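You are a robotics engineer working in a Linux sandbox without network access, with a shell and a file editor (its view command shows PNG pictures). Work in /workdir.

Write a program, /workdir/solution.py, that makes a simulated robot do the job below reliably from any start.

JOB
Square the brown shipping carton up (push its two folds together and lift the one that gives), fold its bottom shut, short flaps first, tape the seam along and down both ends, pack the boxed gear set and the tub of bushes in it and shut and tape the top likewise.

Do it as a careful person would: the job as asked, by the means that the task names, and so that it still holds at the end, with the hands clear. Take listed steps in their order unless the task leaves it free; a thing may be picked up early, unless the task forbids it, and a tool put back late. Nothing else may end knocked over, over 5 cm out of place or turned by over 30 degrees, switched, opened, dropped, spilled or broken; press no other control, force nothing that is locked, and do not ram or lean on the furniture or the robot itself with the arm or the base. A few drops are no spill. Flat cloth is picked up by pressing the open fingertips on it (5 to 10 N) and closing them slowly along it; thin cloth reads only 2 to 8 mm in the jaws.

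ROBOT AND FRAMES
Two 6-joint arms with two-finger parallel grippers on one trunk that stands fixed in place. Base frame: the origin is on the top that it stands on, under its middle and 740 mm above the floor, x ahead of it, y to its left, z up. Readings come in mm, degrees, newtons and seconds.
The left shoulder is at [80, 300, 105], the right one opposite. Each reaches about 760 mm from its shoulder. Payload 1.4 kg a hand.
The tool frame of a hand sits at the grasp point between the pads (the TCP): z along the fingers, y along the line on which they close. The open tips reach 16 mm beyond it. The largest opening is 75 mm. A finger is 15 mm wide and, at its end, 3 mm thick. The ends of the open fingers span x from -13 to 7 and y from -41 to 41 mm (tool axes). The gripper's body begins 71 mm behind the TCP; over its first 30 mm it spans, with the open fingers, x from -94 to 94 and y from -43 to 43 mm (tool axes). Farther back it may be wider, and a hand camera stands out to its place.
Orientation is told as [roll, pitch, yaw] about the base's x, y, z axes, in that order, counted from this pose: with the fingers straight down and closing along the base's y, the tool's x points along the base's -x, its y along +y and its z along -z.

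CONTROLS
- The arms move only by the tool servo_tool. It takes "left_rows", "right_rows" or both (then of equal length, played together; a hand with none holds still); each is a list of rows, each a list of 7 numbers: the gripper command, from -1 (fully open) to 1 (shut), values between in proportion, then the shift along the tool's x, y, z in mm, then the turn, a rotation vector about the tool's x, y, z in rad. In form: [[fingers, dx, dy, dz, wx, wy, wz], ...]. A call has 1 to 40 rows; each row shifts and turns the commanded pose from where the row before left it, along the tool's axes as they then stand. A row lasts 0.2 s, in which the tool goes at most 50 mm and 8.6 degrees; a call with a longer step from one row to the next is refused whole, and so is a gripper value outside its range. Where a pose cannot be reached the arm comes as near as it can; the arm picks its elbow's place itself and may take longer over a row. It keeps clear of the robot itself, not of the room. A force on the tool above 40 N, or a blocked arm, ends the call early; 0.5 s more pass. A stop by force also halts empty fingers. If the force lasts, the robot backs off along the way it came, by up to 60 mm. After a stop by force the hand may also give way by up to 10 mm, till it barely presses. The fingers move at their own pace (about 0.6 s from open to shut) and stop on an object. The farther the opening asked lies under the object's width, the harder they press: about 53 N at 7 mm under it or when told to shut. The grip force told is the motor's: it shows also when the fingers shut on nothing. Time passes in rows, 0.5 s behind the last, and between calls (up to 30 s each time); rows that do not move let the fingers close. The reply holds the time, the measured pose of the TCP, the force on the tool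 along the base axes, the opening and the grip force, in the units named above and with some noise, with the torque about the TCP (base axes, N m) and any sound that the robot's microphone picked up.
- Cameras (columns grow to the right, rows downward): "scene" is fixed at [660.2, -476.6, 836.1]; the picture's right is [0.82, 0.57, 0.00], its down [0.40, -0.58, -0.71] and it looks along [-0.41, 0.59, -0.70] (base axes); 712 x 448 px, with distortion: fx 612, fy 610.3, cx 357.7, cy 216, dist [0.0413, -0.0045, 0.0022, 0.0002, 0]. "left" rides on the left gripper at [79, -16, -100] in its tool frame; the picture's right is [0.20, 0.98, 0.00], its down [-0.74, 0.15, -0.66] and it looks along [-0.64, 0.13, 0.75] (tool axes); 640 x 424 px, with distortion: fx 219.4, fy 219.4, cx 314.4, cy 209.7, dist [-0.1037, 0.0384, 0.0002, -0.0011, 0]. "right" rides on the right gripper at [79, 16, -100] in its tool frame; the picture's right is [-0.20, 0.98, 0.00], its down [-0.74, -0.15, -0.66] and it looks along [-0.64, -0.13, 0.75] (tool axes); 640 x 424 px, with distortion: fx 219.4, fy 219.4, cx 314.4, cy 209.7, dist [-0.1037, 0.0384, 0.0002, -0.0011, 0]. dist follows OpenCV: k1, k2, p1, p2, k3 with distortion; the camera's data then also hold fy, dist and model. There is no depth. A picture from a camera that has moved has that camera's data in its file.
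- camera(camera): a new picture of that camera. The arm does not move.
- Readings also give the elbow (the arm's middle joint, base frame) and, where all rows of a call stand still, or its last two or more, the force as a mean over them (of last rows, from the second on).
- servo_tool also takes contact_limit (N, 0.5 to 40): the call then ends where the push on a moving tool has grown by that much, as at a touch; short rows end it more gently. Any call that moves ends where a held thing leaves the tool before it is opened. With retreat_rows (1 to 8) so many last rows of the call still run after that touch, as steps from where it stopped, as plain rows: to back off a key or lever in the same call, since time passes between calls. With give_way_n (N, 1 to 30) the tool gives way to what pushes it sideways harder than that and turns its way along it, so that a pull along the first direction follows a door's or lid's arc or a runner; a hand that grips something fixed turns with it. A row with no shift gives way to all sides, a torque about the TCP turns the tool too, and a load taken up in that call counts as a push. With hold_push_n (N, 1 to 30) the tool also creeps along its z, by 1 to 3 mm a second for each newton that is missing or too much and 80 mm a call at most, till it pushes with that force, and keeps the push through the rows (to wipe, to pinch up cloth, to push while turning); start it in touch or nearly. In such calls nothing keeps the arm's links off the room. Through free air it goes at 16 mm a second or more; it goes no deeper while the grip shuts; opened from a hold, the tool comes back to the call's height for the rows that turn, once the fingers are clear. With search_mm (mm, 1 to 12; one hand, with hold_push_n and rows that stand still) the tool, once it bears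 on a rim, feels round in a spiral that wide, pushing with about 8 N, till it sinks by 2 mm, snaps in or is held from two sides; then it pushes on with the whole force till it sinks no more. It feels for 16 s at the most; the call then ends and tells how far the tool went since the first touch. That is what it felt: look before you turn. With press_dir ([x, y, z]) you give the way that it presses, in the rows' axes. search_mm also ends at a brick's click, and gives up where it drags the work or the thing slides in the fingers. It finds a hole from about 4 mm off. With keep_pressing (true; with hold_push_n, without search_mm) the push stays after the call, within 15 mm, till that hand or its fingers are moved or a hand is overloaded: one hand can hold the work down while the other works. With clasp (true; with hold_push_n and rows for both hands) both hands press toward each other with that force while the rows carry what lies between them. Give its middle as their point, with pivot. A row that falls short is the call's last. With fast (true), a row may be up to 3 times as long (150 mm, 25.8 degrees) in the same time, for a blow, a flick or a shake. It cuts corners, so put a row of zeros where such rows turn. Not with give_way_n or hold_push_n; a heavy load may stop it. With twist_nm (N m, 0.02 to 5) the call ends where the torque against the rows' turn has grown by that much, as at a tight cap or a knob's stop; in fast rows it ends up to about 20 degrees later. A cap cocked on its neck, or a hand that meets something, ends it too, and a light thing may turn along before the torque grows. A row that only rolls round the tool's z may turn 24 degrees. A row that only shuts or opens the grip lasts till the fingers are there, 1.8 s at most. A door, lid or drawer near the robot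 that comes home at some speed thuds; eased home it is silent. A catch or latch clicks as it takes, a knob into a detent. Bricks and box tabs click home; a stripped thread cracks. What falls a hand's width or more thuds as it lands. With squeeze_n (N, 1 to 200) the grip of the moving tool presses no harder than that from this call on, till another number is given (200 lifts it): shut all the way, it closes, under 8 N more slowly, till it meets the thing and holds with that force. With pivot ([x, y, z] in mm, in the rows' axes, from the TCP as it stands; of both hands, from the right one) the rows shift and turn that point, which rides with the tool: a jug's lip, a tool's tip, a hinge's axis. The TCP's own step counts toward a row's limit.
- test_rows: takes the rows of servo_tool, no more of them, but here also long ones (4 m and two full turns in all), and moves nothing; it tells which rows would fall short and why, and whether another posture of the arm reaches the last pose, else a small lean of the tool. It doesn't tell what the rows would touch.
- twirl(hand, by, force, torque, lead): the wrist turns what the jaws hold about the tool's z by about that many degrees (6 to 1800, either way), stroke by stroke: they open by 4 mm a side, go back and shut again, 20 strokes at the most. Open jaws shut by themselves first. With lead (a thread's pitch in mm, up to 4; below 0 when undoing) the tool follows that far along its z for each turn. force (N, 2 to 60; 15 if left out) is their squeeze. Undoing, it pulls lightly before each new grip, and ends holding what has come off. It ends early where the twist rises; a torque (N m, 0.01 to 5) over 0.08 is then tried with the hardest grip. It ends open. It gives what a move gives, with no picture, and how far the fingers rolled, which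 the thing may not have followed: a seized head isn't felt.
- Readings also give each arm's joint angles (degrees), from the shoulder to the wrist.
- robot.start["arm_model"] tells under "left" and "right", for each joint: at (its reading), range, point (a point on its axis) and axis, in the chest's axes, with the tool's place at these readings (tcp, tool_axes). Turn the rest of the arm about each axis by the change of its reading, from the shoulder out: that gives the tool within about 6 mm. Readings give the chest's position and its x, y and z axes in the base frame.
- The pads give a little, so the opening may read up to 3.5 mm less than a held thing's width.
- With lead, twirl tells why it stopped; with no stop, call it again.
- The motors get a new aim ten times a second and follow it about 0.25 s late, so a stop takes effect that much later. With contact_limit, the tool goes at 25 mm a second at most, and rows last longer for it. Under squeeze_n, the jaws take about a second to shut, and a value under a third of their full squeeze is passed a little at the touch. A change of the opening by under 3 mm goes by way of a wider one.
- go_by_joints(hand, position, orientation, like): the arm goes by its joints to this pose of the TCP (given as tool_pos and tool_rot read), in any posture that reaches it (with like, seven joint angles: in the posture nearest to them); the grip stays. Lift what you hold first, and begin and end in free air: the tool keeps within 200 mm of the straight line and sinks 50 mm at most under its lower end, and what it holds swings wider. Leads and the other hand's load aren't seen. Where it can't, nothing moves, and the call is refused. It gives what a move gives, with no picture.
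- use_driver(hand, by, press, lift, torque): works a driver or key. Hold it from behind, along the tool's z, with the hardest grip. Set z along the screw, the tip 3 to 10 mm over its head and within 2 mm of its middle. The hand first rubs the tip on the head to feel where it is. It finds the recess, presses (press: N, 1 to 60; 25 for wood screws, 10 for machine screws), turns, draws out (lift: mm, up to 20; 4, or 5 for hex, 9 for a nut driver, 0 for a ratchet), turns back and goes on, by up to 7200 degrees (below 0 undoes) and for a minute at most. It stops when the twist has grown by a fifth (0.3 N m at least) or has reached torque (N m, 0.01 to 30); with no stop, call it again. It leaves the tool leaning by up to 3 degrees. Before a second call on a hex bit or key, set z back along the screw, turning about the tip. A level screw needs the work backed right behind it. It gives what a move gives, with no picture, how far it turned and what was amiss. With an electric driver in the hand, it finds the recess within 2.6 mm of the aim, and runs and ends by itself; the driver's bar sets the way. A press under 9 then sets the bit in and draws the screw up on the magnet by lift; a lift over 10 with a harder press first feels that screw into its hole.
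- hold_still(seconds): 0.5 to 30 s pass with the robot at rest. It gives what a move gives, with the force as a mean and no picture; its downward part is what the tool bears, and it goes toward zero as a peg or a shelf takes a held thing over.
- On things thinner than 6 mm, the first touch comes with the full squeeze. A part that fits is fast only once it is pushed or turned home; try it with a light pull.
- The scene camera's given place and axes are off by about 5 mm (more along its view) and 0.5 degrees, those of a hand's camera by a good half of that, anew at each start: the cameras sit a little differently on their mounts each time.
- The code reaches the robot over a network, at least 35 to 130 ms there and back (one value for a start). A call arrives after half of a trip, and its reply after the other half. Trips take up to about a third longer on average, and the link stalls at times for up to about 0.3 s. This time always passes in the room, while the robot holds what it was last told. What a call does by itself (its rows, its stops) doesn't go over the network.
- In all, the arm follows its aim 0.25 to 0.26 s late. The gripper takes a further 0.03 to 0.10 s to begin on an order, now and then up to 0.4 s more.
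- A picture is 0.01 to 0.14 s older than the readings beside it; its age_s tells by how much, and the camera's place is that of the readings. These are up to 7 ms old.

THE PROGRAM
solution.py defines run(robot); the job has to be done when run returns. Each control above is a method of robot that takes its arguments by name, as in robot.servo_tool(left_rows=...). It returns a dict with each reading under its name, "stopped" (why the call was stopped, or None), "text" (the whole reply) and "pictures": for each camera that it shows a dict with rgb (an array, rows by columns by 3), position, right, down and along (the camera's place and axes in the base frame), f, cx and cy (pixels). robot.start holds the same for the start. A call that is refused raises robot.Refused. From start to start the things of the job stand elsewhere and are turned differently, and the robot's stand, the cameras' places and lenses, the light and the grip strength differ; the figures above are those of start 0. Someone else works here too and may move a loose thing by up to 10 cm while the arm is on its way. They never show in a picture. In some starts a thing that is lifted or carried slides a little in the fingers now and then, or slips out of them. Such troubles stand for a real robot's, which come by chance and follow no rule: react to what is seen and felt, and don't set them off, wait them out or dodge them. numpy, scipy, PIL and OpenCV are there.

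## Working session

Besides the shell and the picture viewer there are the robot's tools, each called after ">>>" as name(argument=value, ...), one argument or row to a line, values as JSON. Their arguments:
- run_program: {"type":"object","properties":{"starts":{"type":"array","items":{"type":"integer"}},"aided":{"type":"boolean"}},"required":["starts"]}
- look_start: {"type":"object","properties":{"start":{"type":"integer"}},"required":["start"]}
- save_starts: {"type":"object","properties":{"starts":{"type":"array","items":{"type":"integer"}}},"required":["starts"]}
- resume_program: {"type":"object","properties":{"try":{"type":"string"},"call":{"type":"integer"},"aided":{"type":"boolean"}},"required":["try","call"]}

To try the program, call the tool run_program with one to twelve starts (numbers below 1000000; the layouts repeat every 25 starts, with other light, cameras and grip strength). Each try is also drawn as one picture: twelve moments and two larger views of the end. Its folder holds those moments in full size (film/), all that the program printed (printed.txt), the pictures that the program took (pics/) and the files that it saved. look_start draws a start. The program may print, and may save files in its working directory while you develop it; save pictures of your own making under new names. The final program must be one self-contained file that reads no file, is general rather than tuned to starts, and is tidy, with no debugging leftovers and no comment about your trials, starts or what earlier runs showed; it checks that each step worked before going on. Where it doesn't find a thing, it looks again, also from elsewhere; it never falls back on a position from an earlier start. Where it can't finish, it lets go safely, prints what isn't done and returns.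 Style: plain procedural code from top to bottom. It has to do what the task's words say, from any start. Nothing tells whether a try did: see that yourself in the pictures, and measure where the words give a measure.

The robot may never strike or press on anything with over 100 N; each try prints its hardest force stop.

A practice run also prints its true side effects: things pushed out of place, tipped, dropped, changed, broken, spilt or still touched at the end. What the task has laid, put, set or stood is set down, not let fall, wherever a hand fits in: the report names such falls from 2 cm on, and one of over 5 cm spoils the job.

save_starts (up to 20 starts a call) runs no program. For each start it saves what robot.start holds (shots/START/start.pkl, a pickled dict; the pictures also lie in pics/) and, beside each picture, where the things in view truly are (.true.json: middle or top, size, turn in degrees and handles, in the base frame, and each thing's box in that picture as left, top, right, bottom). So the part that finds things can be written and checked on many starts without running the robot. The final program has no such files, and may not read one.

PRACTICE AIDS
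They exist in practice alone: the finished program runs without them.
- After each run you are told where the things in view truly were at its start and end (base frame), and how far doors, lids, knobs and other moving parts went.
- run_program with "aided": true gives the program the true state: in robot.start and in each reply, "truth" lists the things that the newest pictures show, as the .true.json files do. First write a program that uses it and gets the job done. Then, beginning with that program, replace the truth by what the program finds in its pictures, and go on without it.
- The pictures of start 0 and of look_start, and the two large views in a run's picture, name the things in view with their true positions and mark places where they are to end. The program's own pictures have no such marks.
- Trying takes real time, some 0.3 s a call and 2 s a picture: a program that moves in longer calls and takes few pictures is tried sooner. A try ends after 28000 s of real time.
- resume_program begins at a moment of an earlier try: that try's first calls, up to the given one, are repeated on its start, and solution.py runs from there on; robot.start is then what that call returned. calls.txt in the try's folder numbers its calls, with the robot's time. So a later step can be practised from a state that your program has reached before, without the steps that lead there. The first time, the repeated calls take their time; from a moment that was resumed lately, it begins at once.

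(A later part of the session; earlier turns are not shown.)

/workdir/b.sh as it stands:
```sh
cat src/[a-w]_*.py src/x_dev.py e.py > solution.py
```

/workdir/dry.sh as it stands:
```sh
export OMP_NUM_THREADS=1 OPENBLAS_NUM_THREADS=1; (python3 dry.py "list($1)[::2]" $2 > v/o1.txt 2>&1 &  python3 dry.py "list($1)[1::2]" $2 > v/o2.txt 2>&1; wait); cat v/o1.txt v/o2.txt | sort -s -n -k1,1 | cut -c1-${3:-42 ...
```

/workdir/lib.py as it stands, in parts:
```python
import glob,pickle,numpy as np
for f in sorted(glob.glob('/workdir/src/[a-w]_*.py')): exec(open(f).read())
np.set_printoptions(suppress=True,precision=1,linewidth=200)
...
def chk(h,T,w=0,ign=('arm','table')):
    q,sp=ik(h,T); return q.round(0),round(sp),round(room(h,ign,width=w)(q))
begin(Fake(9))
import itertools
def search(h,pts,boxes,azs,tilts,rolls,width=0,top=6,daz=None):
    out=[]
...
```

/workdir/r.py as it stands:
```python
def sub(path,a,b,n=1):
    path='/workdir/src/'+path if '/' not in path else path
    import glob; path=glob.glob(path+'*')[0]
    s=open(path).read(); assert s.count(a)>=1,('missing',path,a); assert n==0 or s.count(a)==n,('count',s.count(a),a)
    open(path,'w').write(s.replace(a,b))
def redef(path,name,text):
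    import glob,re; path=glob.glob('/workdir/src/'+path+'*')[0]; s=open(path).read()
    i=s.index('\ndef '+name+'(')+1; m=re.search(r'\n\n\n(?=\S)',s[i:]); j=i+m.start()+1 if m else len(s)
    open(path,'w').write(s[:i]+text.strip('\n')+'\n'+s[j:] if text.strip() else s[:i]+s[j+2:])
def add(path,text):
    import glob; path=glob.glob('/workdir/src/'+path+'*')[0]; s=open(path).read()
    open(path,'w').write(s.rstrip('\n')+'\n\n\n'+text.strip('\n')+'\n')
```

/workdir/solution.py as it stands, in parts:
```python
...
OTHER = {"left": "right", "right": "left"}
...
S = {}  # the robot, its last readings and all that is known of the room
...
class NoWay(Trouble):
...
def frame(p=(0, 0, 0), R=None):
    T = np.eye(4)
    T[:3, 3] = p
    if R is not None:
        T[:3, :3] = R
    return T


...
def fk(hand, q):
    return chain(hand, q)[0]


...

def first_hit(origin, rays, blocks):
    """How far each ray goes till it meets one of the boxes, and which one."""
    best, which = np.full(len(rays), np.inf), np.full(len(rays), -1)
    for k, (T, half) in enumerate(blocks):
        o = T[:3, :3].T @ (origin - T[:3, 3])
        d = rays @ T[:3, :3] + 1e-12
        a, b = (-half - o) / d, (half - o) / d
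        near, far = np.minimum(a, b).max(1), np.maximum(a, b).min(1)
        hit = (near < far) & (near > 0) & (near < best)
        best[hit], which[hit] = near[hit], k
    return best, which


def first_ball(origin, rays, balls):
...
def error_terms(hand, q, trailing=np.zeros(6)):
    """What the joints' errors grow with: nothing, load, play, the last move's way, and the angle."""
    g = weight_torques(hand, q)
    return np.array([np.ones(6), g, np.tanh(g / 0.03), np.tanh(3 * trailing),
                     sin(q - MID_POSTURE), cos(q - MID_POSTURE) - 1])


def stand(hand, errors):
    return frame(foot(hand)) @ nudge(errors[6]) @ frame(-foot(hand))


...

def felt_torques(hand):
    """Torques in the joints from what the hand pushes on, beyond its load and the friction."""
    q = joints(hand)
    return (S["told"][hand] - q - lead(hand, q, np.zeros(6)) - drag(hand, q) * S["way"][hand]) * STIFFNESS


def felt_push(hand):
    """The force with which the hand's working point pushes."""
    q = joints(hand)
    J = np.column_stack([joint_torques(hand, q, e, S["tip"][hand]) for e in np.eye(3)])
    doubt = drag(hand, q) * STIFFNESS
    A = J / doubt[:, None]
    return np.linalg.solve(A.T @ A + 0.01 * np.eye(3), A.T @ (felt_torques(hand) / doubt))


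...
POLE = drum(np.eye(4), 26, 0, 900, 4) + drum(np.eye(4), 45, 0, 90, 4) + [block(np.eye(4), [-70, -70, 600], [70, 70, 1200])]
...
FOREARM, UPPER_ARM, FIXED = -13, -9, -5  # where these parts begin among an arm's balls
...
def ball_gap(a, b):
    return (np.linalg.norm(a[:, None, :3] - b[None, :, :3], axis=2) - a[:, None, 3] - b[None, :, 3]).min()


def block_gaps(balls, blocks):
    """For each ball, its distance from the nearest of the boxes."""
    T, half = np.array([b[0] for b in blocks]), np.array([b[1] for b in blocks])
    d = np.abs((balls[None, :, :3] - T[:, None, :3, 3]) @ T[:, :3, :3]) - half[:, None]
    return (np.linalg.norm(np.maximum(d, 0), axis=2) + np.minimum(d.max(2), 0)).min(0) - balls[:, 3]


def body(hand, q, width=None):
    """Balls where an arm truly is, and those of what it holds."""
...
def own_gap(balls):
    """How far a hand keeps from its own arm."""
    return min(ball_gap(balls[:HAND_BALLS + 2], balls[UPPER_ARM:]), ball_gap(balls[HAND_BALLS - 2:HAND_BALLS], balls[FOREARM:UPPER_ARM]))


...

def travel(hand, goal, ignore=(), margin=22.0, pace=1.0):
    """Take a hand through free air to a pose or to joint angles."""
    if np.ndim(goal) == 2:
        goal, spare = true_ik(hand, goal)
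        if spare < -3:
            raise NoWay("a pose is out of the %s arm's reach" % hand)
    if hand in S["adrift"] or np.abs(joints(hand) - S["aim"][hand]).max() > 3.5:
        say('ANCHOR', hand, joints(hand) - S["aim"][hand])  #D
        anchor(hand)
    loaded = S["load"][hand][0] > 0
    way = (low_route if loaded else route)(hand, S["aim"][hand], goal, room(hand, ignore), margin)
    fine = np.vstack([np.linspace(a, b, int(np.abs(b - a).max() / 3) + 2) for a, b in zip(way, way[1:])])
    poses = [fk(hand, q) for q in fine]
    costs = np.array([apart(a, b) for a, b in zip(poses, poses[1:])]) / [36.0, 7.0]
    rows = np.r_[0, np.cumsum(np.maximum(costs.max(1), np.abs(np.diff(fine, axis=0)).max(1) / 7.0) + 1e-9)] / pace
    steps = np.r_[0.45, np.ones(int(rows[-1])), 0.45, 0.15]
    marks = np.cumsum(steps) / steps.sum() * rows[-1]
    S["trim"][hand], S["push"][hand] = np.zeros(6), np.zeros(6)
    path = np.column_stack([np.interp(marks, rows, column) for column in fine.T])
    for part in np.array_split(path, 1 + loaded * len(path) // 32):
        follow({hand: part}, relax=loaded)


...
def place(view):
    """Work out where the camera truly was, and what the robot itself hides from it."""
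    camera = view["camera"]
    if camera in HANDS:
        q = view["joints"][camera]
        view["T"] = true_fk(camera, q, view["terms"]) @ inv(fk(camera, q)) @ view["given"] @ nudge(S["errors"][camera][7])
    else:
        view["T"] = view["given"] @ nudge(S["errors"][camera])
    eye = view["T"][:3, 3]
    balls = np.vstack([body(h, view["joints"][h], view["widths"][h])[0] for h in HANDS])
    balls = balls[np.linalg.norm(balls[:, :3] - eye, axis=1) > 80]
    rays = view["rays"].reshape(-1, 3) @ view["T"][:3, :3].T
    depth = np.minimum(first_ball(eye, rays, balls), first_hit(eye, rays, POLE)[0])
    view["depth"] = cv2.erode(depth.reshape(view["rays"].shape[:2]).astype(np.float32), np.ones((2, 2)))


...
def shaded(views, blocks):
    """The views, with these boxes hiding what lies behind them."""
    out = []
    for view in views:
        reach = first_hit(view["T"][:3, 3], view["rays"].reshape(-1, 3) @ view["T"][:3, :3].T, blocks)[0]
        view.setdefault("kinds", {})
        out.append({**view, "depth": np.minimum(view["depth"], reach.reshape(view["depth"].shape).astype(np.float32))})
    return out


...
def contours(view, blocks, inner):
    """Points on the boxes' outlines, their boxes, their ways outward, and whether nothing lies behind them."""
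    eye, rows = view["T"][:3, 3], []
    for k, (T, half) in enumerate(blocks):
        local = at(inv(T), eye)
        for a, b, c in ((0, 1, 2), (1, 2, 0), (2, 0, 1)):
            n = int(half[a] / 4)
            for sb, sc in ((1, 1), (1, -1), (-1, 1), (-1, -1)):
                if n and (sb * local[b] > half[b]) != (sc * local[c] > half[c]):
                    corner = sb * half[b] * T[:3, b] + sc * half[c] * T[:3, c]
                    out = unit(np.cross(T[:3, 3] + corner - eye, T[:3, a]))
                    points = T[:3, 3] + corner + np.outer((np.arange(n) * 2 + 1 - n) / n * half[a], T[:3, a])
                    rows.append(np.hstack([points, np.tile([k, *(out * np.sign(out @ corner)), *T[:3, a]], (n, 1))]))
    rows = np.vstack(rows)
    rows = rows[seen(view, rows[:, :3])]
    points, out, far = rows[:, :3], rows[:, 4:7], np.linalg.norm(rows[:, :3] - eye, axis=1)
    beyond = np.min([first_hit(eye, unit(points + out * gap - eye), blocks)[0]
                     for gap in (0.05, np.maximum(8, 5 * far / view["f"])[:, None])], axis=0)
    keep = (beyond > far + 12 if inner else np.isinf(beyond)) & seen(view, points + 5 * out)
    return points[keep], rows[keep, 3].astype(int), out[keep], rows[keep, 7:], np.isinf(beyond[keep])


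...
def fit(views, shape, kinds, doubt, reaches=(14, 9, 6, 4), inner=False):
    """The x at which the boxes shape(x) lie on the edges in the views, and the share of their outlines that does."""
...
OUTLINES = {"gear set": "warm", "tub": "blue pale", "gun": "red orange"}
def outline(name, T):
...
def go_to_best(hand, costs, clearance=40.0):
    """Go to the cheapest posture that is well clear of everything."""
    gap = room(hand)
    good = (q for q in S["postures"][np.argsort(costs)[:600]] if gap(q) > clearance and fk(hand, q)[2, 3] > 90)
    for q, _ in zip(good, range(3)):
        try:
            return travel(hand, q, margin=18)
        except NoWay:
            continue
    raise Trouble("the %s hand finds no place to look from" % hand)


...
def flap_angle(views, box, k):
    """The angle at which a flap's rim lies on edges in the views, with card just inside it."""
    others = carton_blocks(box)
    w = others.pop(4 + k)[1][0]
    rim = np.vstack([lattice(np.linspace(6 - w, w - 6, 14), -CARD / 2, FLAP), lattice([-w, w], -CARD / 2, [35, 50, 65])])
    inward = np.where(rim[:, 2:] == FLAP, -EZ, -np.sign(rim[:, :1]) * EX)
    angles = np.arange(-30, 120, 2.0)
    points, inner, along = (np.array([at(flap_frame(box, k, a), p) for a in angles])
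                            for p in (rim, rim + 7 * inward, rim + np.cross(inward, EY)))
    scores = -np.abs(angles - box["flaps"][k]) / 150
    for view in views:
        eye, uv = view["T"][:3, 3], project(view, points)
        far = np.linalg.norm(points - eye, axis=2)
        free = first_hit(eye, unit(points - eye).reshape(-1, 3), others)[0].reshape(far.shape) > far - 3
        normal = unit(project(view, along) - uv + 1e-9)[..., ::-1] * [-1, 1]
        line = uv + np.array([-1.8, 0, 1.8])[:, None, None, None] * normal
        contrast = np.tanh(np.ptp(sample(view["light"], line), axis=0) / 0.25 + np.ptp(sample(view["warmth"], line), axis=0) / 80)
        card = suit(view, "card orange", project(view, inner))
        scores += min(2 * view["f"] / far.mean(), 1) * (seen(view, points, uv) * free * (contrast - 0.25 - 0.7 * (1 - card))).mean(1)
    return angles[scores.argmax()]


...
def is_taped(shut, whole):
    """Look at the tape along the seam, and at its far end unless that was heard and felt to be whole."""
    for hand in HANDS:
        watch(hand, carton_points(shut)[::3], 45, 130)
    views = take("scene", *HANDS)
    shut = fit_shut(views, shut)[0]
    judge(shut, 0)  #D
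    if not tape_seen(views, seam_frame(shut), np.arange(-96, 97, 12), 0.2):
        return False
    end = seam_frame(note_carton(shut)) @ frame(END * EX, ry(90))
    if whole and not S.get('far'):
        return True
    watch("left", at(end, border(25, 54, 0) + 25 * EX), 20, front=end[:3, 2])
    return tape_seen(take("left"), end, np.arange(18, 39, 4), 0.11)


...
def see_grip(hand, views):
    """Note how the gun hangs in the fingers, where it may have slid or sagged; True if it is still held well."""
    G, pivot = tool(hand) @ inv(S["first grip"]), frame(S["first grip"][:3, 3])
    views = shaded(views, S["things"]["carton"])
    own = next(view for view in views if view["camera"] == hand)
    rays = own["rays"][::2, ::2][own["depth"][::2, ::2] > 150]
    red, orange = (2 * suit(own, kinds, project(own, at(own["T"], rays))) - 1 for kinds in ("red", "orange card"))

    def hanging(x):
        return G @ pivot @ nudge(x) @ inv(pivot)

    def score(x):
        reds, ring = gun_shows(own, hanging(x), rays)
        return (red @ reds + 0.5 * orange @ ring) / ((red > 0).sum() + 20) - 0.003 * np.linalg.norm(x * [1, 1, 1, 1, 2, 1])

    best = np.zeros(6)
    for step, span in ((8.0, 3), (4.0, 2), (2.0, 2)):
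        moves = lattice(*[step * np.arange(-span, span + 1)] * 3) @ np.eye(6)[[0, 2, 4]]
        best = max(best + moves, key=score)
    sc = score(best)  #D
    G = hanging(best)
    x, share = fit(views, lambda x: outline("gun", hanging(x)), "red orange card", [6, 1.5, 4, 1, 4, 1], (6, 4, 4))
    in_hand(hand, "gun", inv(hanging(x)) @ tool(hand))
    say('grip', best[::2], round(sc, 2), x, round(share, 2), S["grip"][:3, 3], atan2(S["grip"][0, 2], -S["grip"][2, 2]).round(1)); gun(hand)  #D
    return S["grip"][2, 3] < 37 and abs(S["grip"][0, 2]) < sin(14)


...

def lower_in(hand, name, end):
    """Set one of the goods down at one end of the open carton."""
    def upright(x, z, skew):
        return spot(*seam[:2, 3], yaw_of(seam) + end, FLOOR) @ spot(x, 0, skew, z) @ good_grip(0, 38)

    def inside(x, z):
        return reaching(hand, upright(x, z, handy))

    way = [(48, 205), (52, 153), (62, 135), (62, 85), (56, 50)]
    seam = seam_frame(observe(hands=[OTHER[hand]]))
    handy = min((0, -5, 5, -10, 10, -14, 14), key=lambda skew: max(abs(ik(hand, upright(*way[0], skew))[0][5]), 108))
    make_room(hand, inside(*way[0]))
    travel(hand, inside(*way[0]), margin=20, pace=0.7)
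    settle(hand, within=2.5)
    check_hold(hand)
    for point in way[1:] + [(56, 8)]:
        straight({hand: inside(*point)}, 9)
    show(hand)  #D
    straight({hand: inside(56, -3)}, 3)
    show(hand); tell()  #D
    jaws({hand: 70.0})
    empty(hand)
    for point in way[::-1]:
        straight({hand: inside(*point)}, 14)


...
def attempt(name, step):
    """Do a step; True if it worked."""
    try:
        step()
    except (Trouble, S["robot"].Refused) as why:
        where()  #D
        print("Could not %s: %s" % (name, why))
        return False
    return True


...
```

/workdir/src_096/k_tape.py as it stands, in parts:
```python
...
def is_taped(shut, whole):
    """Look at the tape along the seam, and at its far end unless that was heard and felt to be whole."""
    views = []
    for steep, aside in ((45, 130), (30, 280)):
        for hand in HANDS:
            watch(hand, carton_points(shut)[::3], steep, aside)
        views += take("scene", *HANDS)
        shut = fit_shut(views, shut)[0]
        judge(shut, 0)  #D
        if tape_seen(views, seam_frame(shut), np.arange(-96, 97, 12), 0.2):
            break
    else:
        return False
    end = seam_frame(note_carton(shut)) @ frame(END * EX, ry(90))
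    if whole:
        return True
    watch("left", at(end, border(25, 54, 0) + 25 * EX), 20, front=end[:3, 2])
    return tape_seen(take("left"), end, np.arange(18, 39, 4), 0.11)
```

```bash
cd /workdir && cat > ed.py <<'E'
from r import *
import re
def cut(path,name):
    import glob
    s=open(glob.glob('/workdir/src/'+path+'*')[0]).read()
    i=s.index('\ndef '+name+'(')+1; m=re.search(r'\n\n\n(?=\S)',s[i:]); t=s[i:i+m.start()+1]
    redef(path,name,''); return t
txt='\n\n'.join([cut('e_','spun'),cut('e_','upended'),cut('c_','felt_torques'),cut('c_','felt_push')])
open('src/w_devonly.py','w').write('\n\n'+txt)
redef('d_','room','''
def room(hand):
    """A function that tells how many mm an arm at given joint angles keeps from everything."""
    blocks = POLE + [b for thing in S["things"].values() for b in thing]
    mate = np.vstack(body(OTHER[hand], S["aim"][OTHER[hand]]))

    def gap(q):
        balls, held = body(hand, q)
        moving = np.vstack([balls[:FIXED], held])
        return min(block_gaps(moving, blocks).min(), (moving[:, 2] - moving[:, 3]).min(), own_gap(balls),
                   ball_gap(held, balls[FOREARM:]) if len(held) else 1e3, ball_gap(moving, mate))

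    return gap
''')
sub('d_','def travel(hand, goal, ignore=(), margin','def travel(hand, goal, margin')
sub('d_','room(hand, ignore)','room(hand)')
redef('c_','true_fk','''
def true_fk(hand, q, terms=None):
    errors, terms = S["errors"][hand], error_terms(hand, q) if terms is None else terms
    return stand(hand, errors) @ fk(hand, q + (terms * errors[:6]).sum(0))
''')
redef('b_','first_hit','''
def first_hit(origin, rays, blocks):
    """How far each ray goes till it meets one of the boxes."""
    best = np.full(len(rays), np.inf)
    for T, half in blocks:
        o = T[:3, :3].T @ (origin - T[:3, 3])
        d = rays @ T[:3, :3] + 1e-12
        a, b = (-half - o) / d, (half - o) / d
        near, far = np.minimum(a, b).max(1), np.maximum(a, b).min(1)
        hit = (near < far) & (near > 0) & (near < best)
        best[hit] = near[hit]
    return best
''')
sub('f_','first_hit(eye, rays, POLE)[0]','first_hit(eye, rays, POLE)')
sub('f_','.T, blocks)[0]','.T, blocks)')
sub('f_','- eye), blocks)[0]','- eye), blocks)')
sub('g_','others)[0].reshape','others).reshape')
sub('k_','''    """Look at the tape along the seam, and at its far end unless that was heard and felt to be whole."""''',
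 '''    """Look at the tape along the seam and at its far end; an end that was heard and felt to be whole may be out of sight."""''')
sub('k_','''    if whole:
        return True
''','')
sub('k_','np.arange(18, 39, 4), 0.11)','np.arange(18, 39, 4), 0.11) or whole')
sub('p_','except (Trouble, S["robot"].Refused) as why:','except (Trouble, ValueError, S["robot"].Refused) as why:')
sub('a_','import itertools\n','''"""Square up a flat carton, fold and tape its bottom, pack two things in it, and fold and tape its top.

Lengths are in mm, angles in degrees and forces in newtons. Poses are 4 x 4 matrices in the base frame.
"""
import itertools
''')
E
python3 ed.py
cat > mk.py <<'E'
import glob,re,ast,builtins
s=''.join(open(f).read() for f in sorted(glob.glob('src/[a-v]_*.py')))
s='\n'.join(l for l in s.split('\n') if not l.rstrip().endswith('#D'))
s=re.sub(r'\n+# -----',r'\n\n\n# -----',s); s=re.sub(r'\n{4,}','\n\n\n',s)
open('solution.py','w').write(s)
t=ast.parse(s); loads={n.id for n in ast.walk(t) if isinstance(n,ast.Name) and isinstance(n.ctx,ast.Load)}
defs={n.name for n in ast.walk(t) if isinstance(n,(ast.FunctionDef,ast.ClassDef))}|{n.id for n in ast.walk(t) if isinstance(n,ast.Name) and isinstance(n.ctx,ast.Store)}|{a.arg for a in ast.walk(t) if isinstance(a,ast.arg)}|{(a.asname or a.name) for a in ast.walk(t) if isinstance(a,ast.alias)}
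print('unused',defs-loads,'undefined',loads-defs-set(dir(builtins)))
for f in t.body:
    if isinstance(f,ast.FunctionDef):
        st={n.id for n in ast.walk(f) if isinstance(n,ast.Name) and isinstance(n.ctx,ast.Store)}|{a.arg for a in ast.walk(f) if isinstance(a,ast.arg)}
        ld={n.id for n in ast.walk(f) if isinstance(n,ast.Name) and isinstance(n.ctx,ast.Load)}
        if st-ld-{'_'}: print(f.name,st-ld-{'_'})
print(len(s.split('\n')),'lines')
E
python3 mk.py; sed -i "s/round(room(h,ign,width=w)(q))/round(room(h)(q))/" lib.py; head -30 t14.py; time sh dry.sh "[22,23,3,9]" 5 260
```

```text
unused {'run', '_'} undefined {'why'}
see_grip {'share'}
lower_in {'name'}
2576 lines
from lib import *
import lib,json,sys,os
def layout(k):
    fs=[f for j in range(k,200,25) for f in glob.glob(f'runs/0[89]?_start{j}/state_1.pkl')]
    begin(Fake(k))
    if fs:
        S.update(pickle.load(open(sorted(fs)[-1],'rb'))[1]); S.setdefault("gun's place",S['gun']); return
    T={}
    for c in ('scene','left','right'):
        for t in json.load(open(f'shots/{k}/pics/000_{c}.true.json'))['things']: T[t['name']]=t
    for d in glob.glob(f'runs/0[67][0-7]_start{k}/log.pkl'):
        for e in pickle.load(open(d,'rb'))[:26]:
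            for t in e['truth'] or []: T.setdefault(t['name'],t)
    t=T['brown shipping carton inside']; B=t['yaw']<0
    m=spot(*t['top'][:2],t['yaw'])@spot(75,43,0); note_carton(flat_at(m))
    for n,tn,d in (('gear set','boxed gear set',None),('tub','tub of bushes',None),('gun','red tape gun',spot(200,-480,10) if B else spot(130,520,-170)),('leaflet','carton leaflet',spot(-165,220,90))):
        note(n,spot(*T[tn]['centre'][:2],T[tn]['yaw']*(n!='tub')) if tn in T else d if d is not None else spot(150,-200,0))
    e=({14:350,21:350,17:300}).get(k,400)
    S['table']=(spot(300,-60 if k==22 else -170,0),np.array([350,600])) if B else (spot(e-350,220,0),np.array([350,600]))
    for h in HANDS: S['aim'][h]=HOME
    S["gun's place"]=S['gun']; draw_postures()
if __name__=='__main__':
    def pick_(h,n,w): g,e=best_grip(h,n,S[n],w); in_hand(h,n,g); print(' e',round(e),end='')
    def put_(h,p): n=S['holds'][h]; empty(h); note(n,p)
    lib.pick=pick_; lib.put=put_; lib.say=lambda *a:print(' |',*a[1:],end='')
    np.set_printoptions(precision=0)
    for k in eval(sys.argv[1]):
        m=layout(k); t=time.time(); print(k,end='')
        try:
            clear_table()
3 t 19  
9 t 17  
22 t 42  
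23 t 38  4:bring_gun:polel=0
real	1m0.992s
user	1m54.114s
sys	0m1.385s
```

```bash
cd /workdir && cat > ed.py <<'E'
from r import *
sub('m_','def lower_in(hand, name, end)','def lower_in(hand, end)')
sub('m_','lower_in(hand, name, end)','lower_in(hand, end)')
sub('m_','x, share = fit(views, lambda x: outline("gun", hanging(x)), "red orange card", [6, 1.5, 4, 1, 4, 1], (6, 4, 4))','x, _ = fit(views, lambda x: outline("gun", hanging(x)), OUTLINES["gun"], [6, 1.5, 4, 1, 4, 1], (6, 4, 4))')
sub('m_','round(share, 2), S["grip"]','round(_, 2), S["grip"]')
E
python3 ed.py; python3 mk.py; cp solution.py final_097.py
```

```text
unused {'run', '_'} undefined {'why'}
2576 lines
```

>>> run_program(
  starts=[122,123,100,101,102,103,107,108,110,114,117,121],
)

```text
start 122: the program ran to its end; ended at 1540 s after 746 calls; force stops 0; side effects: none; picture: runs/097_start122/film.png
truly, at the start (base frame, mm): brown shipping carton middle [149.0, -34.0, 2.0], turned -113.0 degrees; boxed gear set middle [222.0, 213.0, 18.0], turned 153.0 degrees; brown shipping carton inside top [111.0, -17.0, 79.0], turned -113.0 degrees; tub of bushes middle [8.0, 124.0, 19.0], turned 116.0 degrees; red tape gun middle [290.0, -381.0, 29.0], turned -2.0 degrees; carton leaflet middle [441.0, 65.0, 133.0], turned -87.0 degrees; brown shipping carton back top flap middle [170.0, -206.0, 11.0], turned to 0.0 degrees (shut 90.0, open 0.0); brown shipping carton right top flap middle [154.0, -232.0, 4.0], turned to -0.0 degrees (shut 90.0, open 0.0); brown shipping carton front top flap middle [229.0, -68.0, 2.0], turned to 0.0 degrees (shut 90.0, open 0.0); brown shipping carton left top flap middle [237.0, -39.0, 8.0], turned to 0.0 degrees (shut 90.0, open 0.0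); brown shipping carton back wall middle [90.0, -172.0, 11.0], turned to 178.0 degrees (shut 90.0, open 0.0); brown shipping carton left wall middle [161.0, -6.0, 8.0], turned to 2.0 degrees (shut 90.0, open 0.0); brown shipping carton right wall middle [78.0, -199.0, 4.0], turned to 2.0 degrees (shut 90.0, open 0.0); brown shipping carton left bottom flap middle [85.0, 26.0, 8.0], turned to 0.0 degrees (shut 90.0, open 0.0); blue motor lead middle [149.0, 620.0, 3.0]; brown shipping carton front bottom flap middle [70.0, 0.0, 2.0], turned to 0.0 degrees (shut 90.0, open 0.0)
truly, at the end (base frame, mm): brown shipping carton middle [262.0, 90.0, 50.0], turned -133.0 degrees; brown shipping carton left top flap middle [254.0, 196.0, 94.0], turned to 90.0 degrees (shut 90.0, open 0.0); brown shipping carton left wall middle [282.0, 222.0, 50.0], turned to 92.1 degrees (shut 90.0, open 0.0); red tape gun middle [294.0, -387.0, 29.0], turned -1.0 degrees; brown shipping carton back top flap middle [182.0, 173.0, 98.0], turned to 90.3 degrees (shut 90.0, open 0.0); brown shipping carton front top flap middle [234.0, 116.0, 98.0], turned to 90.3 degrees (shut 90.0, open 0.0); brown shipping carton back wall middle [154.0, 200.0, 50.0], turned to 87.9 degrees (shut 90.0, open 0.0); carton leaflet middle [441.0, 65.0, 133.0], turned -87.0 degrees; brown shipping carton right top flap middle [162.0, 94.0, 94.0], turned to 90.0 degrees (shut 90.0, open 0.0); brown shipping carton right wall middle [135.0, 67.0, 50.0], turned to 92.1 degrees (shut 90.0, open 0.0); blue motor lead middle [149.0, 620.0, 3.0]
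truly, parts that move: brown shipping carton back top flap turns from 90 (shut) to 0 (open) degrees: 0 at the start, -0.3 to 90.3 on the way, 90.3 at the end; brown shipping carton right top flap turns from 90 (shut) to 0 (open) degrees: -0 at the start, -0 to 128.9 on the way, 90 at the end; brown shipping carton front top flap turns from 90 (shut) to 0 (open) degrees: 0 at the start, -0.6 to 90.3 on the way, 90.3 at the end; brown shipping carton left top flap turns from 90 (shut) to 0 (open) degrees: 0 at the start, 0 to 127.1 on the way, 90 at the end; brown shipping carton back wall turns from 90 (shut) to 0 (open) degrees: 178 at the start, 45 to 178 on the way, 87.9 at the end; brown shipping carton left wall turns from 90 (shut) to 0 (open) degrees: 2 at the start, 2 to 135 on the way, 92.1 at the end; brown shipping carton right wall turns from 90 (shut) to 0 (open) degrees: 2 at the start, 2 to 135 on the way, 92.1 at the end; brown shipping carton left bottom flap turns from 90 (shut) to 0 (open) degrees: 0 at the start, -1.4 to 148.1 on the way, 89.7 at the end
Could not tape the top: the gun does not stay in the fingers

start 123: the program ran to its end; ended at 1333 s after 636 calls; force stops 0; side effects: none; picture: runs/097_start123/film.png
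truly, at the start (base frame, mm): brown shipping carton middle [112.0, -65.0, 2.0], turned -93.0 degrees; boxed gear set middle [181.0, 119.0, 18.0], turned 98.0 degrees; brown shipping carton inside top [70.0, -62.0, 79.0], turned -93.0 degrees; tub of bushes middle [56.0, 149.0, 19.0], turned 144.0 degrees; carton leaflet middle [471.0, -228.0, 133.0], turned -83.0 degrees; brown shipping carton back top flap middle [190.0, -219.0, 11.0], turned to 0.0 degrees (shut 90.0, open 0.0); brown shipping carton back wall middle [104.0, -214.0, 11.0], turned to 178.0 degrees (shut 90.0, open 0.0); red tape gun middle [166.0, -533.0, 29.0], turned 21.0 degrees; brown shipping carton front top flap middle [199.0, -69.0, 2.0], turned to 0.0 degrees (shut 90.0, open 0.0); brown shipping carton left top flap middle [196.0, -39.0, 8.0], turned to 0.0 degrees (shut 90.0, open 0.0); brown shipping carton back bottom flap middle [18.0, -210.0, 11.0], turned to 0.0 degrees (shut 90.0, open 0.0); brown shipping carton left wall middle [114.0, -35.0, 8.0], turned to 2.0 degrees (shut 90.0, open 0.0); blue motor lead middle [149.0, 520.0, 3.0]; brown shipping carton front bottom flap middle [26.0, -60.0, 2.0], turned to 0.0 degrees (shut 90.0, open 0.0); brown shipping carton left bottom flap middle [32.0, -30.0, 8.0], turned to 0.0 degrees (shut 90.0, open 0.0)
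truly, at the end (base frame, mm): brown shipping carton middle [297.0, 39.0, 50.0], turned -141.0 degrees; carton leaflet middle [471.0, -228.0, 133.0], turned -83.0 degrees; brown shipping carton left top flap middle [301.0, 139.0, 94.0], turned to 90.0 degrees (shut 90.0, open 0.0); brown shipping carton left wall middle [330.0, 164.0, 50.0], turned to 87.6 degrees (shut 90.0, open 0.0); brown shipping carton back top flap middle [220.0, 126.0, 98.0], turned to 90.3 degrees (shut 90.0, open 0.0); brown shipping carton back wall middle [196.0, 155.0, 50.0], turned to 92.4 degrees (shut 90.0, open 0.0); brown shipping carton front top flap middle [273.0, 69.0, 98.0], turned to 90.2 degrees (shut 90.0, open 0.0); brown shipping carton right top flap middle [192.0, 55.0, 94.0], turned to 90.0 degrees (shut 90.0, open 0.0); red tape gun middle [168.0, -538.0, 29.0], turned 21.0 degrees; blue motor lead middle [149.0, 520.0, 3.0]; brown shipping carton right wall middle [163.0, 31.0, 50.0], turned to 87.6 degrees (shut 90.0, open 0.0)
truly, parts that move: brown shipping carton back top flap turns from 90 (shut) to 0 (open) degrees: 0 at the start, -0.9 to 90.3 on the way, 90.3 at the end; brown shipping carton back wall turns from 90 (shut) to 0 (open) degrees: 178 at the start, 45 to 178 on the way, 92.4 at the end; brown shipping carton front top flap turns from 90 (shut) to 0 (open) degrees: 0 at the start, -0.2 to 90.3 on the way, 90.2 at the end; brown shipping carton left top flap turns from 90 (shut) to 0 (open) degrees: 0 at the start, 0 to 128.6 on the way, 90 at the end; brown shipping carton back bottom flap turns from 90 (shut) to 0 (open) degrees: 0 at the start, -1.5 to 90.4 on the way, 90 at the end; brown shipping carton left wall turns from 90 (shut) to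 0 (open) degrees: 2 at the start, 2 to 135 on the way, 87.6 at the end; brown shipping carton front bottom flap turns from 90 (shut) to 0 (open) degrees: 0 at the start, -1.5 to 90.4 on the way, 90 at the end; brown shipping carton left bottom flap turns from 90 (shut) to 0 (open) degrees: 0 at the start, 0 to 150.8 on the way, 89.7 at the end

start 100: the program ran to its end; ended at 1360 s after 699 calls; force stops 0; side effects: none; picture: runs/097_start100/film.png
truly, at the start (base frame, mm): brown shipping carton middle [159.0, 55.0, 2.0], turned 87.0 degrees; boxed gear set middle [335.0, -72.0, 18.0], turned 81.0 degrees; brown shipping carton inside top [202.0, 53.0, 79.0], turned 87.0 degrees; brown shipping carton back bottom flap middle [253.0, 201.0, 11.0], turned to 0.0 degrees (shut 90.0, open 0.0); blue plug middle [325.0, -444.0, 7.0], turned -90.0 degrees; blue plug middle [325.0, -496.0, 7.0], turned -90.0 degrees; brown shipping carton back wall middle [166.0, 205.0, 11.0], turned to 178.0 degrees (shut 90.0, open 0.0); blue motor lead middle [201.0, -470.0, 3.0]; brown shipping carton front bottom flap middle [246.0, 51.0, 2.0], turned to 0.0 degrees (shut 90.0, open 0.0); brown shipping carton left bottom flap middle [240.0, 21.0, 8.0], turned to 0.0 degrees (shut 90.0, open 0.0); brown shipping carton back top flap middle [80.0, 209.0, 11.0], turned to 0.0 degrees (shut 90.0, open 0.0); red tape gun middle [125.0, 496.0, 29.0], turned -158.0 degrees; brown shipping carton left wall middle [158.0, 25.0, 8.0], turned to 2.0 degrees (shut 90.0, open 0.0); brown shipping carton front top flap middle [73.0, 59.0, 2.0], turned to 0.0 degrees (shut 90.0, open 0.0); brown shipping carton left top flap middle [76.0, 29.0, 8.0], turned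 to 0.0 degrees (shut 90.0, open 0.0)
truly, at the end (base frame, mm): brown shipping carton middle [195.0, 153.0, 50.0], turned 43.0 degrees; brown shipping carton right wall middle [323.0, 168.0, 50.0], turned to 92.3 degrees (shut 90.0, open 0.0); brown shipping carton right top flap middle [294.0, 143.0, 94.0], turned to 90.0 degrees (shut 90.0, open 0.0); blue plug middle [325.0, -444.0, 7.0], turned -90.0 degrees; brown shipping carton front top flap middle [221.0, 125.0, 98.0], turned to 90.3 degrees (shut 90.0, open 0.0); brown shipping carton back top flap middle [269.0, 65.0, 98.0], turned to 90.3 degrees (shut 90.0, open 0.0); blue plug middle [325.0, -496.0, 7.0], turned -90.0 degrees; blue motor lead middle [201.0, -470.0, 3.0]; brown shipping carton back wall middle [295.0, 37.0, 50.0], turned to 87.7 degrees (shut 90.0, open 0.0); brown shipping carton left top flap middle [196.0, 47.0, 94.0], turned to 90.0 degrees (shut 90.0, open 0.0); red tape gun middle [127.0, 502.0, 29.0], turned -157.0 degrees; brown shipping carton left wall middle [167.0, 22.0, 50.0], turned to 92.3 degrees (shut 90.0, open 0.0)
truly, parts that move: brown shipping carton back bottom flap turns from 90 (shut) to 0 (open) degrees: 0 at the start, -1.5 to 90.4 on the way, 90 at the end; brown shipping carton back wall turns from 90 (shut) to 0 (open) degrees: 178 at the start, 45 to 178 on the way, 87.7 at the end; brown shipping carton front bottom flap turns from 90 (shut) to 0 (open) degrees: 0 at the start, -1.5 to 90.3 on the way, 90 at the end; brown shipping carton left bottom flap turns from 90 (shut) to 0 (open) degrees: 0 at the start, 0 to 152.5 on the way, 89.7 at the end; brown shipping carton back top flap turns from 90 (shut) to 0 (open) degrees: 0 at the start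, -3.3 to 90.3 on the way, 90.3 at the end; brown shipping carton left wall turns from 90 (shut) to 0 (open) degrees: 2 at the start, 2 to 135 on the way, 92.3 at the end; brown shipping carton front top flap turns from 90 (shut) to 0 (open) degrees: 0 at the start, 0 to 90.3 on the way, 90.3 at the end; brown shipping carton left top flap turns from 90 (shut) to 0 (open) degrees: 0 at the start, 0 to 128.9 on the way, 90 at the end
Could not tape the top: the tape does not lie along the seam and down both ends

start 101: the program ran to its end; ended at 1432 s after 692 calls; force stops 0; side effects: none; picture: runs/097_start101/film.png
truly, at the start (base frame, mm): brown shipping carton middle [219.0, 89.0, 2.0], turned 84.0 degrees; boxed gear set middle [315.0, -166.0, 18.0], turned -68.0 degrees; brown shipping carton inside top [261.0, 84.0, 79.0], turned 84.0 degrees; tub of bushes middle [173.0, -105.0, 19.0], turned 152.0 degrees; brown shipping carton back bottom flap middle [322.0, 229.0, 11.0], turned to 0.0 degrees (shut 90.0, open 0.0); brown shipping carton back wall middle [236.0, 238.0, 11.0], turned to 178.0 degrees (shut 90.0, open 0.0); blue plug middle [325.0, -444.0, 7.0], turned -90.0 degrees; blue plug middle [325.0, -496.0, 7.0], turned -90.0 degrees; brown shipping carton front bottom flap middle [305.0, 80.0, 2.0], turned to 0.0 degrees (shut 90.0, open 0.0); brown shipping carton back top flap middle [150.0, 247.0, 11.0], turned to 0.0 degrees (shut 90.0, open 0.0); brown shipping carton left bottom flap middle [298.0, 50.0, 8.0], turned to 0.0 degrees (shut 90.0, open 0.0); blue motor lead middle [201.0, -470.0, 3.0]; brown shipping carton left wall middle [216.0, 59.0, 8.0], turned to 2.0 degrees (shut 90.0, open 0.0);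 brown shipping carton front top flap middle [133.0, 99.0, 2.0], turned to 0.0 degrees (shut 90.0, open 0.0); red tape gun middle [186.0, 541.0, 29.0], turned -170.0 degrees; brown shipping carton left top flap middle [134.0, 68.0, 8.0], turned to 0.0 degrees (shut 90.0, open 0.0)
truly, at the end (base frame, mm): brown shipping carton middle [181.0, 154.0, 50.0], turned 45.0 degrees; brown shipping carton right top flap middle [280.0, 146.0, 94.0], turned to 89.7 degrees (shut 90.0, open 0.0); brown shipping carton right wall middle [309.0, 172.0, 50.0], turned to 92.3 degrees (shut 90.0, open 0.0); blue plug middle [325.0, -444.0, 7.0], turned -90.0 degrees; brown shipping carton front top flap middle [208.0, 127.0, 98.0], turned to 90.0 degrees (shut 90.0, open 0.0); brown shipping carton back top flap middle [257.0, 67.0, 98.0], turned to 89.9 degrees (shut 90.0, open 0.0); blue plug middle [325.0, -496.0, 7.0], turned -90.0 degrees; blue motor lead middle [201.0, -470.0, 3.0]; brown shipping carton back wall middle [284.0, 40.0, 50.0], turned to 87.7 degrees (shut 90.0, open 0.0); brown shipping carton left top flap middle [184.0, 48.0, 94.0], turned to 89.7 degrees (shut 90.0, open 0.0); red tape gun middle [186.0, 551.0, 29.0], turned -171.0 degrees; brown shipping carton left wall middle [156.0, 22.0, 50.0], turned to 92.3 degrees (shut 90.0, open 0.0)
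truly, parts that move: brown shipping carton back bottom flap turns from 90 (shut) to 0 (open) degrees: 0 at the start, 0 to 90.3 on the way, 90 at the end; brown shipping carton back wall turns from 90 (shut) to 0 (open) degrees: 178 at the start, 45 to 178 on the way, 87.7 at the end; brown shipping carton front bottom flap turns from 90 (shut) to 0 (open) degrees: 0 at the start, 0 to 90.3 on the way, 90 at the end; brown shipping carton back top flap turns from 90 (shut) to 0 (open) degrees: 0 at the start, -2.4 to 90.3 on the way, 89.9 at the end; brown shipping carton left bottom flap turns from 90 (shut) to 0 (open) degrees: 0 at the start, 0 to 153.1 on the way, 89.7 at the end; brown shipping carton left wall turns from 90 (shut) to 0 (open) degrees: 2 at the start, 2 to 135 on the way, 92.3 at the end; brown shipping carton front top flap turns from 90 (shut) to 0 (open) degrees: 0 at the start, -0.3 to 90 on the way, 90 at the end; brown shipping carton left top flap turns from 90 (shut) to 0 (open) degrees: 0 at the start, 0 to 129 on the way, 89.7 at the end
Could not tape the top: the robot stopped short (out of reach)

start 102: the program ran to its end; ended at 1162 s after 569 calls; force stops 0; side effects: none; picture: runs/097_start102/film.png
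truly, at the start (base frame, mm): brown shipping carton middle [170.0, 108.0, 2.0], turned 93.0 degrees; boxed gear set middle [257.0, -143.0, 18.0], turned -126.0 degrees; brown shipping carton inside top [212.0, 110.0, 79.0], turned 93.0 degrees; tub of bushes middle [145.0, -113.0, 19.0], turned 88.0 degrees; brown shipping carton back bottom flap middle [250.0, 262.0, 11.0], turned to 0.0 degrees (shut 90.0, open 0.0); blue plug middle [325.0, -444.0, 7.0], turned -90.0 degrees; blue plug middle [325.0, -496.0, 7.0], turned -90.0 degrees; brown shipping carton front bottom flap middle [257.0, 112.0, 2.0], turned to 0.0 degrees (shut 90.0, open 0.0); brown shipping carton back wall middle [163.0, 258.0, 11.0], turned to 178.0 degrees (shut 90.0, open 0.0); brown shipping carton left bottom flap middle [254.0, 82.0, 8.0], turned to 0.0 degrees (shut 90.0, open 0.0); blue motor lead middle [201.0, -470.0, 3.0]; brown shipping carton left wall middle [172.0, 78.0, 8.0], turned to 2.0 degrees (shut 90.0, open 0.0); brown shipping carton back top flap middle [77.0, 254.0, 11.0], turned to 0.0 degrees (shut 90.0, open 0.0); red tape gun middle [129.0, 528.0, 29.0], turned -159.0 degrees; brown shipping carton front top flap middle [84.0, 104.0, 2.0], turned to 0.0 degrees (shut 90.0, open 0.0); brown shipping carton left top flap middle [89.0, 74.0, 8.0], turned to 0.0 degrees (shut 90.0, open 0.0)
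truly, at the end (base frame, mm): brown shipping carton middle [192.0, 144.0, 50.0], turned 40.0 degrees; brown shipping carton right wall middle [325.0, 157.0, 50.0], turned to 87.7 degrees (shut 90.0, open 0.0); brown shipping carton right top flap middle [297.0, 131.0, 94.0], turned to 90.0 degrees (shut 90.0, open 0.0); blue plug middle [325.0, -444.0, 7.0], turned -90.0 degrees; brown shipping carton front top flap middle [217.0, 115.0, 98.0], turned to 89.7 degrees (shut 90.0, open 0.0); brown shipping carton back top flap middle [271.0, 60.0, 98.0], turned to 90.3 degrees (shut 90.0, open 0.0); blue plug middle [325.0, -496.0, 7.0], turned -90.0 degrees; blue motor lead middle [201.0, -470.0, 3.0]; brown shipping carton back wall middle [296.0, 31.0, 50.0], turned to 92.3 degrees (shut 90.0, open 0.0); brown shipping carton left top flap middle [191.0, 44.0, 94.0], turned to 90.0 degrees (shut 90.0, open 0.0); brown shipping carton left wall middle [163.0, 18.0, 50.0], turned to 87.7 degrees (shut 90.0, open 0.0); red tape gun middle [129.0, 535.0, 29.0], turned -161.0 degrees
truly, parts that move: brown shipping carton back bottom flap turns from 90 (shut) to 0 (open) degrees: 0 at the start, -1.5 to 90.3 on the way, 90 at the end; brown shipping carton front bottom flap turns from 90 (shut) to 0 (open) degrees: 0 at the start, -1.5 to 90.4 on the way, 90 at the end; brown shipping carton back wall turns from 90 (shut) to 0 (open) degrees: 178 at the start, 45 to 178 on the way, 92.3 at the end; brown shipping carton left bottom flap turns from 90 (shut) to 0 (open) degrees: 0 at the start, 0 to 153.1 on the way, 89.7 at the end; brown shipping carton left wall turns from 90 (shut) to 0 (open) degrees: 2 at the start, 2 to 135 on the way, 87.7 at the end; brown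 shipping carton back top flap turns from 90 (shut) to 0 (open) degrees: 0 at the start, -1.3 to 90.3 on the way, 90.3 at the end; brown shipping carton front top flap turns from 90 (shut) to 0 (open) degrees: 0 at the start, -0.7 to 90.3 on the way, 89.7 at the end; brown shipping carton left top flap turns from 90 (shut) to 0 (open) degrees: 0 at the start, 0 to 128.8 on the way, 90 at the end

start 103: the program ran to its end; ended at 1224 s after 579 calls; force stops 0; side effects: none; picture: runs/097_start103/film.png
truly, at the start (base frame, mm): brown shipping carton middle [215.0, 140.0, 2.0], turned 90.0 degrees; boxed gear set middle [272.0, -36.0, 18.0], turned -97.0 degrees; brown shipping carton inside top [257.0, 140.0, 79.0], turned 90.0 degrees; tub of bushes middle [354.0, -42.0, 19.0], turned 71.0 degrees; brown shipping carton back bottom flap middle [301.0, 290.0, 11.0], turned to 0.0 degrees (shut 90.0, open 0.0); blue plug middle [325.0, -444.0, 7.0], turned -90.0 degrees; brown shipping carton back wall middle [215.0, 290.0, 11.0], turned to 178.0 degrees (shut 90.0, open 0.0); brown shipping carton front bottom flap middle [301.0, 140.0, 2.0], turned to 0.0 degrees (shut 90.0, open 0.0); brown shipping carton left bottom flap middle [297.0, 110.0, 8.0], turned to 0.0 degrees (shut 90.0, open 0.0); blue plug middle [325.0, -496.0, 7.0], turned -90.0 degrees; brown shipping carton left wall middle [215.0, 110.0, 8.0], turned to 2.0 degrees (shut 90.0, open 0.0); brown shipping carton back top flap middle [129.0, 290.0, 11.0], turned to 0.0 degrees (shut 90.0, open 0.0); blue motor lead middle [201.0, -470.0, 3.0]; brown shipping carton front top flap middle [129.0, 140.0, 2.0], turned to 0.0 degrees (shut 90.0, open 0.0); brown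 shipping carton left top flap middle [133.0, 110.0, 8.0], turned to 0.0 degrees (shut 90.0, open 0.0); red tape gun middle [186.0, 541.0, 29.0], turned -170.0 degrees
truly, at the end (base frame, mm): brown shipping carton middle [199.0, 151.0, 50.0], turned 40.0 degrees; brown shipping carton right top flap middle [304.0, 137.0, 94.0], turned to 89.7 degrees (shut 90.0, open 0.0); brown shipping carton right wall middle [333.0, 162.0, 50.0], turned to 87.6 degrees (shut 90.0, open 0.0); blue plug middle [325.0, -444.0, 7.0], turned -90.0 degrees; brown shipping carton front top flap middle [224.0, 121.0, 99.0], turned to 89.3 degrees (shut 90.0, open 0.0); brown shipping carton back top flap middle [278.0, 66.0, 98.0], turned to 90.0 degrees (shut 90.0, open 0.0); blue plug middle [325.0, -496.0, 7.0], turned -90.0 degrees; blue motor lead middle [201.0, -470.0, 3.0]; brown shipping carton back wall middle [302.0, 37.0, 50.0], turned to 92.4 degrees (shut 90.0, open 0.0); brown shipping carton left top flap middle [197.0, 51.0, 94.0], turned to 89.7 degrees (shut 90.0, open 0.0); red tape gun middle [184.0, 545.0, 29.0], turned -170.0 degrees; brown shipping carton left wall middle [169.0, 25.0, 50.0], turned to 87.6 degrees (shut 90.0, open 0.0)
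truly, parts that move: brown shipping carton back bottom flap turns from 90 (shut) to 0 (open) degrees: 0 at the start, -1.5 to 90.4 on the way, 90 at the end; brown shipping carton back wall turns from 90 (shut) to 0 (open) degrees: 178 at the start, 45 to 178 on the way, 92.4 at the end; brown shipping carton front bottom flap turns from 90 (shut) to 0 (open) degrees: 0 at the start, -1.5 to 90.4 on the way, 90.1 at the end; brown shipping carton left bottom flap turns from 90 (shut) to 0 (open) degrees: 0 at the start, 0 to 153.7 on the way, 89.7 at the end; brown shipping carton left wall turns from 90 (shut) to 0 (open) degrees: 2 at the start, 2 to 135 on the way, 87.6 at the end; brown shipping carton back top flap turns from 90 (shut) to 0 (open) degrees: 0 at the start, -1.7 to 90.3 on the way, 90 at the end; brown shipping carton front top flap turns from 90 (shut) to 0 (open) degrees: 0 at the start, 0 to 90.3 on the way, 89.3 at the end; brown shipping carton left top flap turns from 90 (shut) to 0 (open) degrees: 0 at the start, 0 to 128.9 on the way, 89.7 at the end

start 107: the program ran to its end; ended at 1478 s after 702 calls; force stops 0; side effects: none; picture: runs/097_start107/film.png
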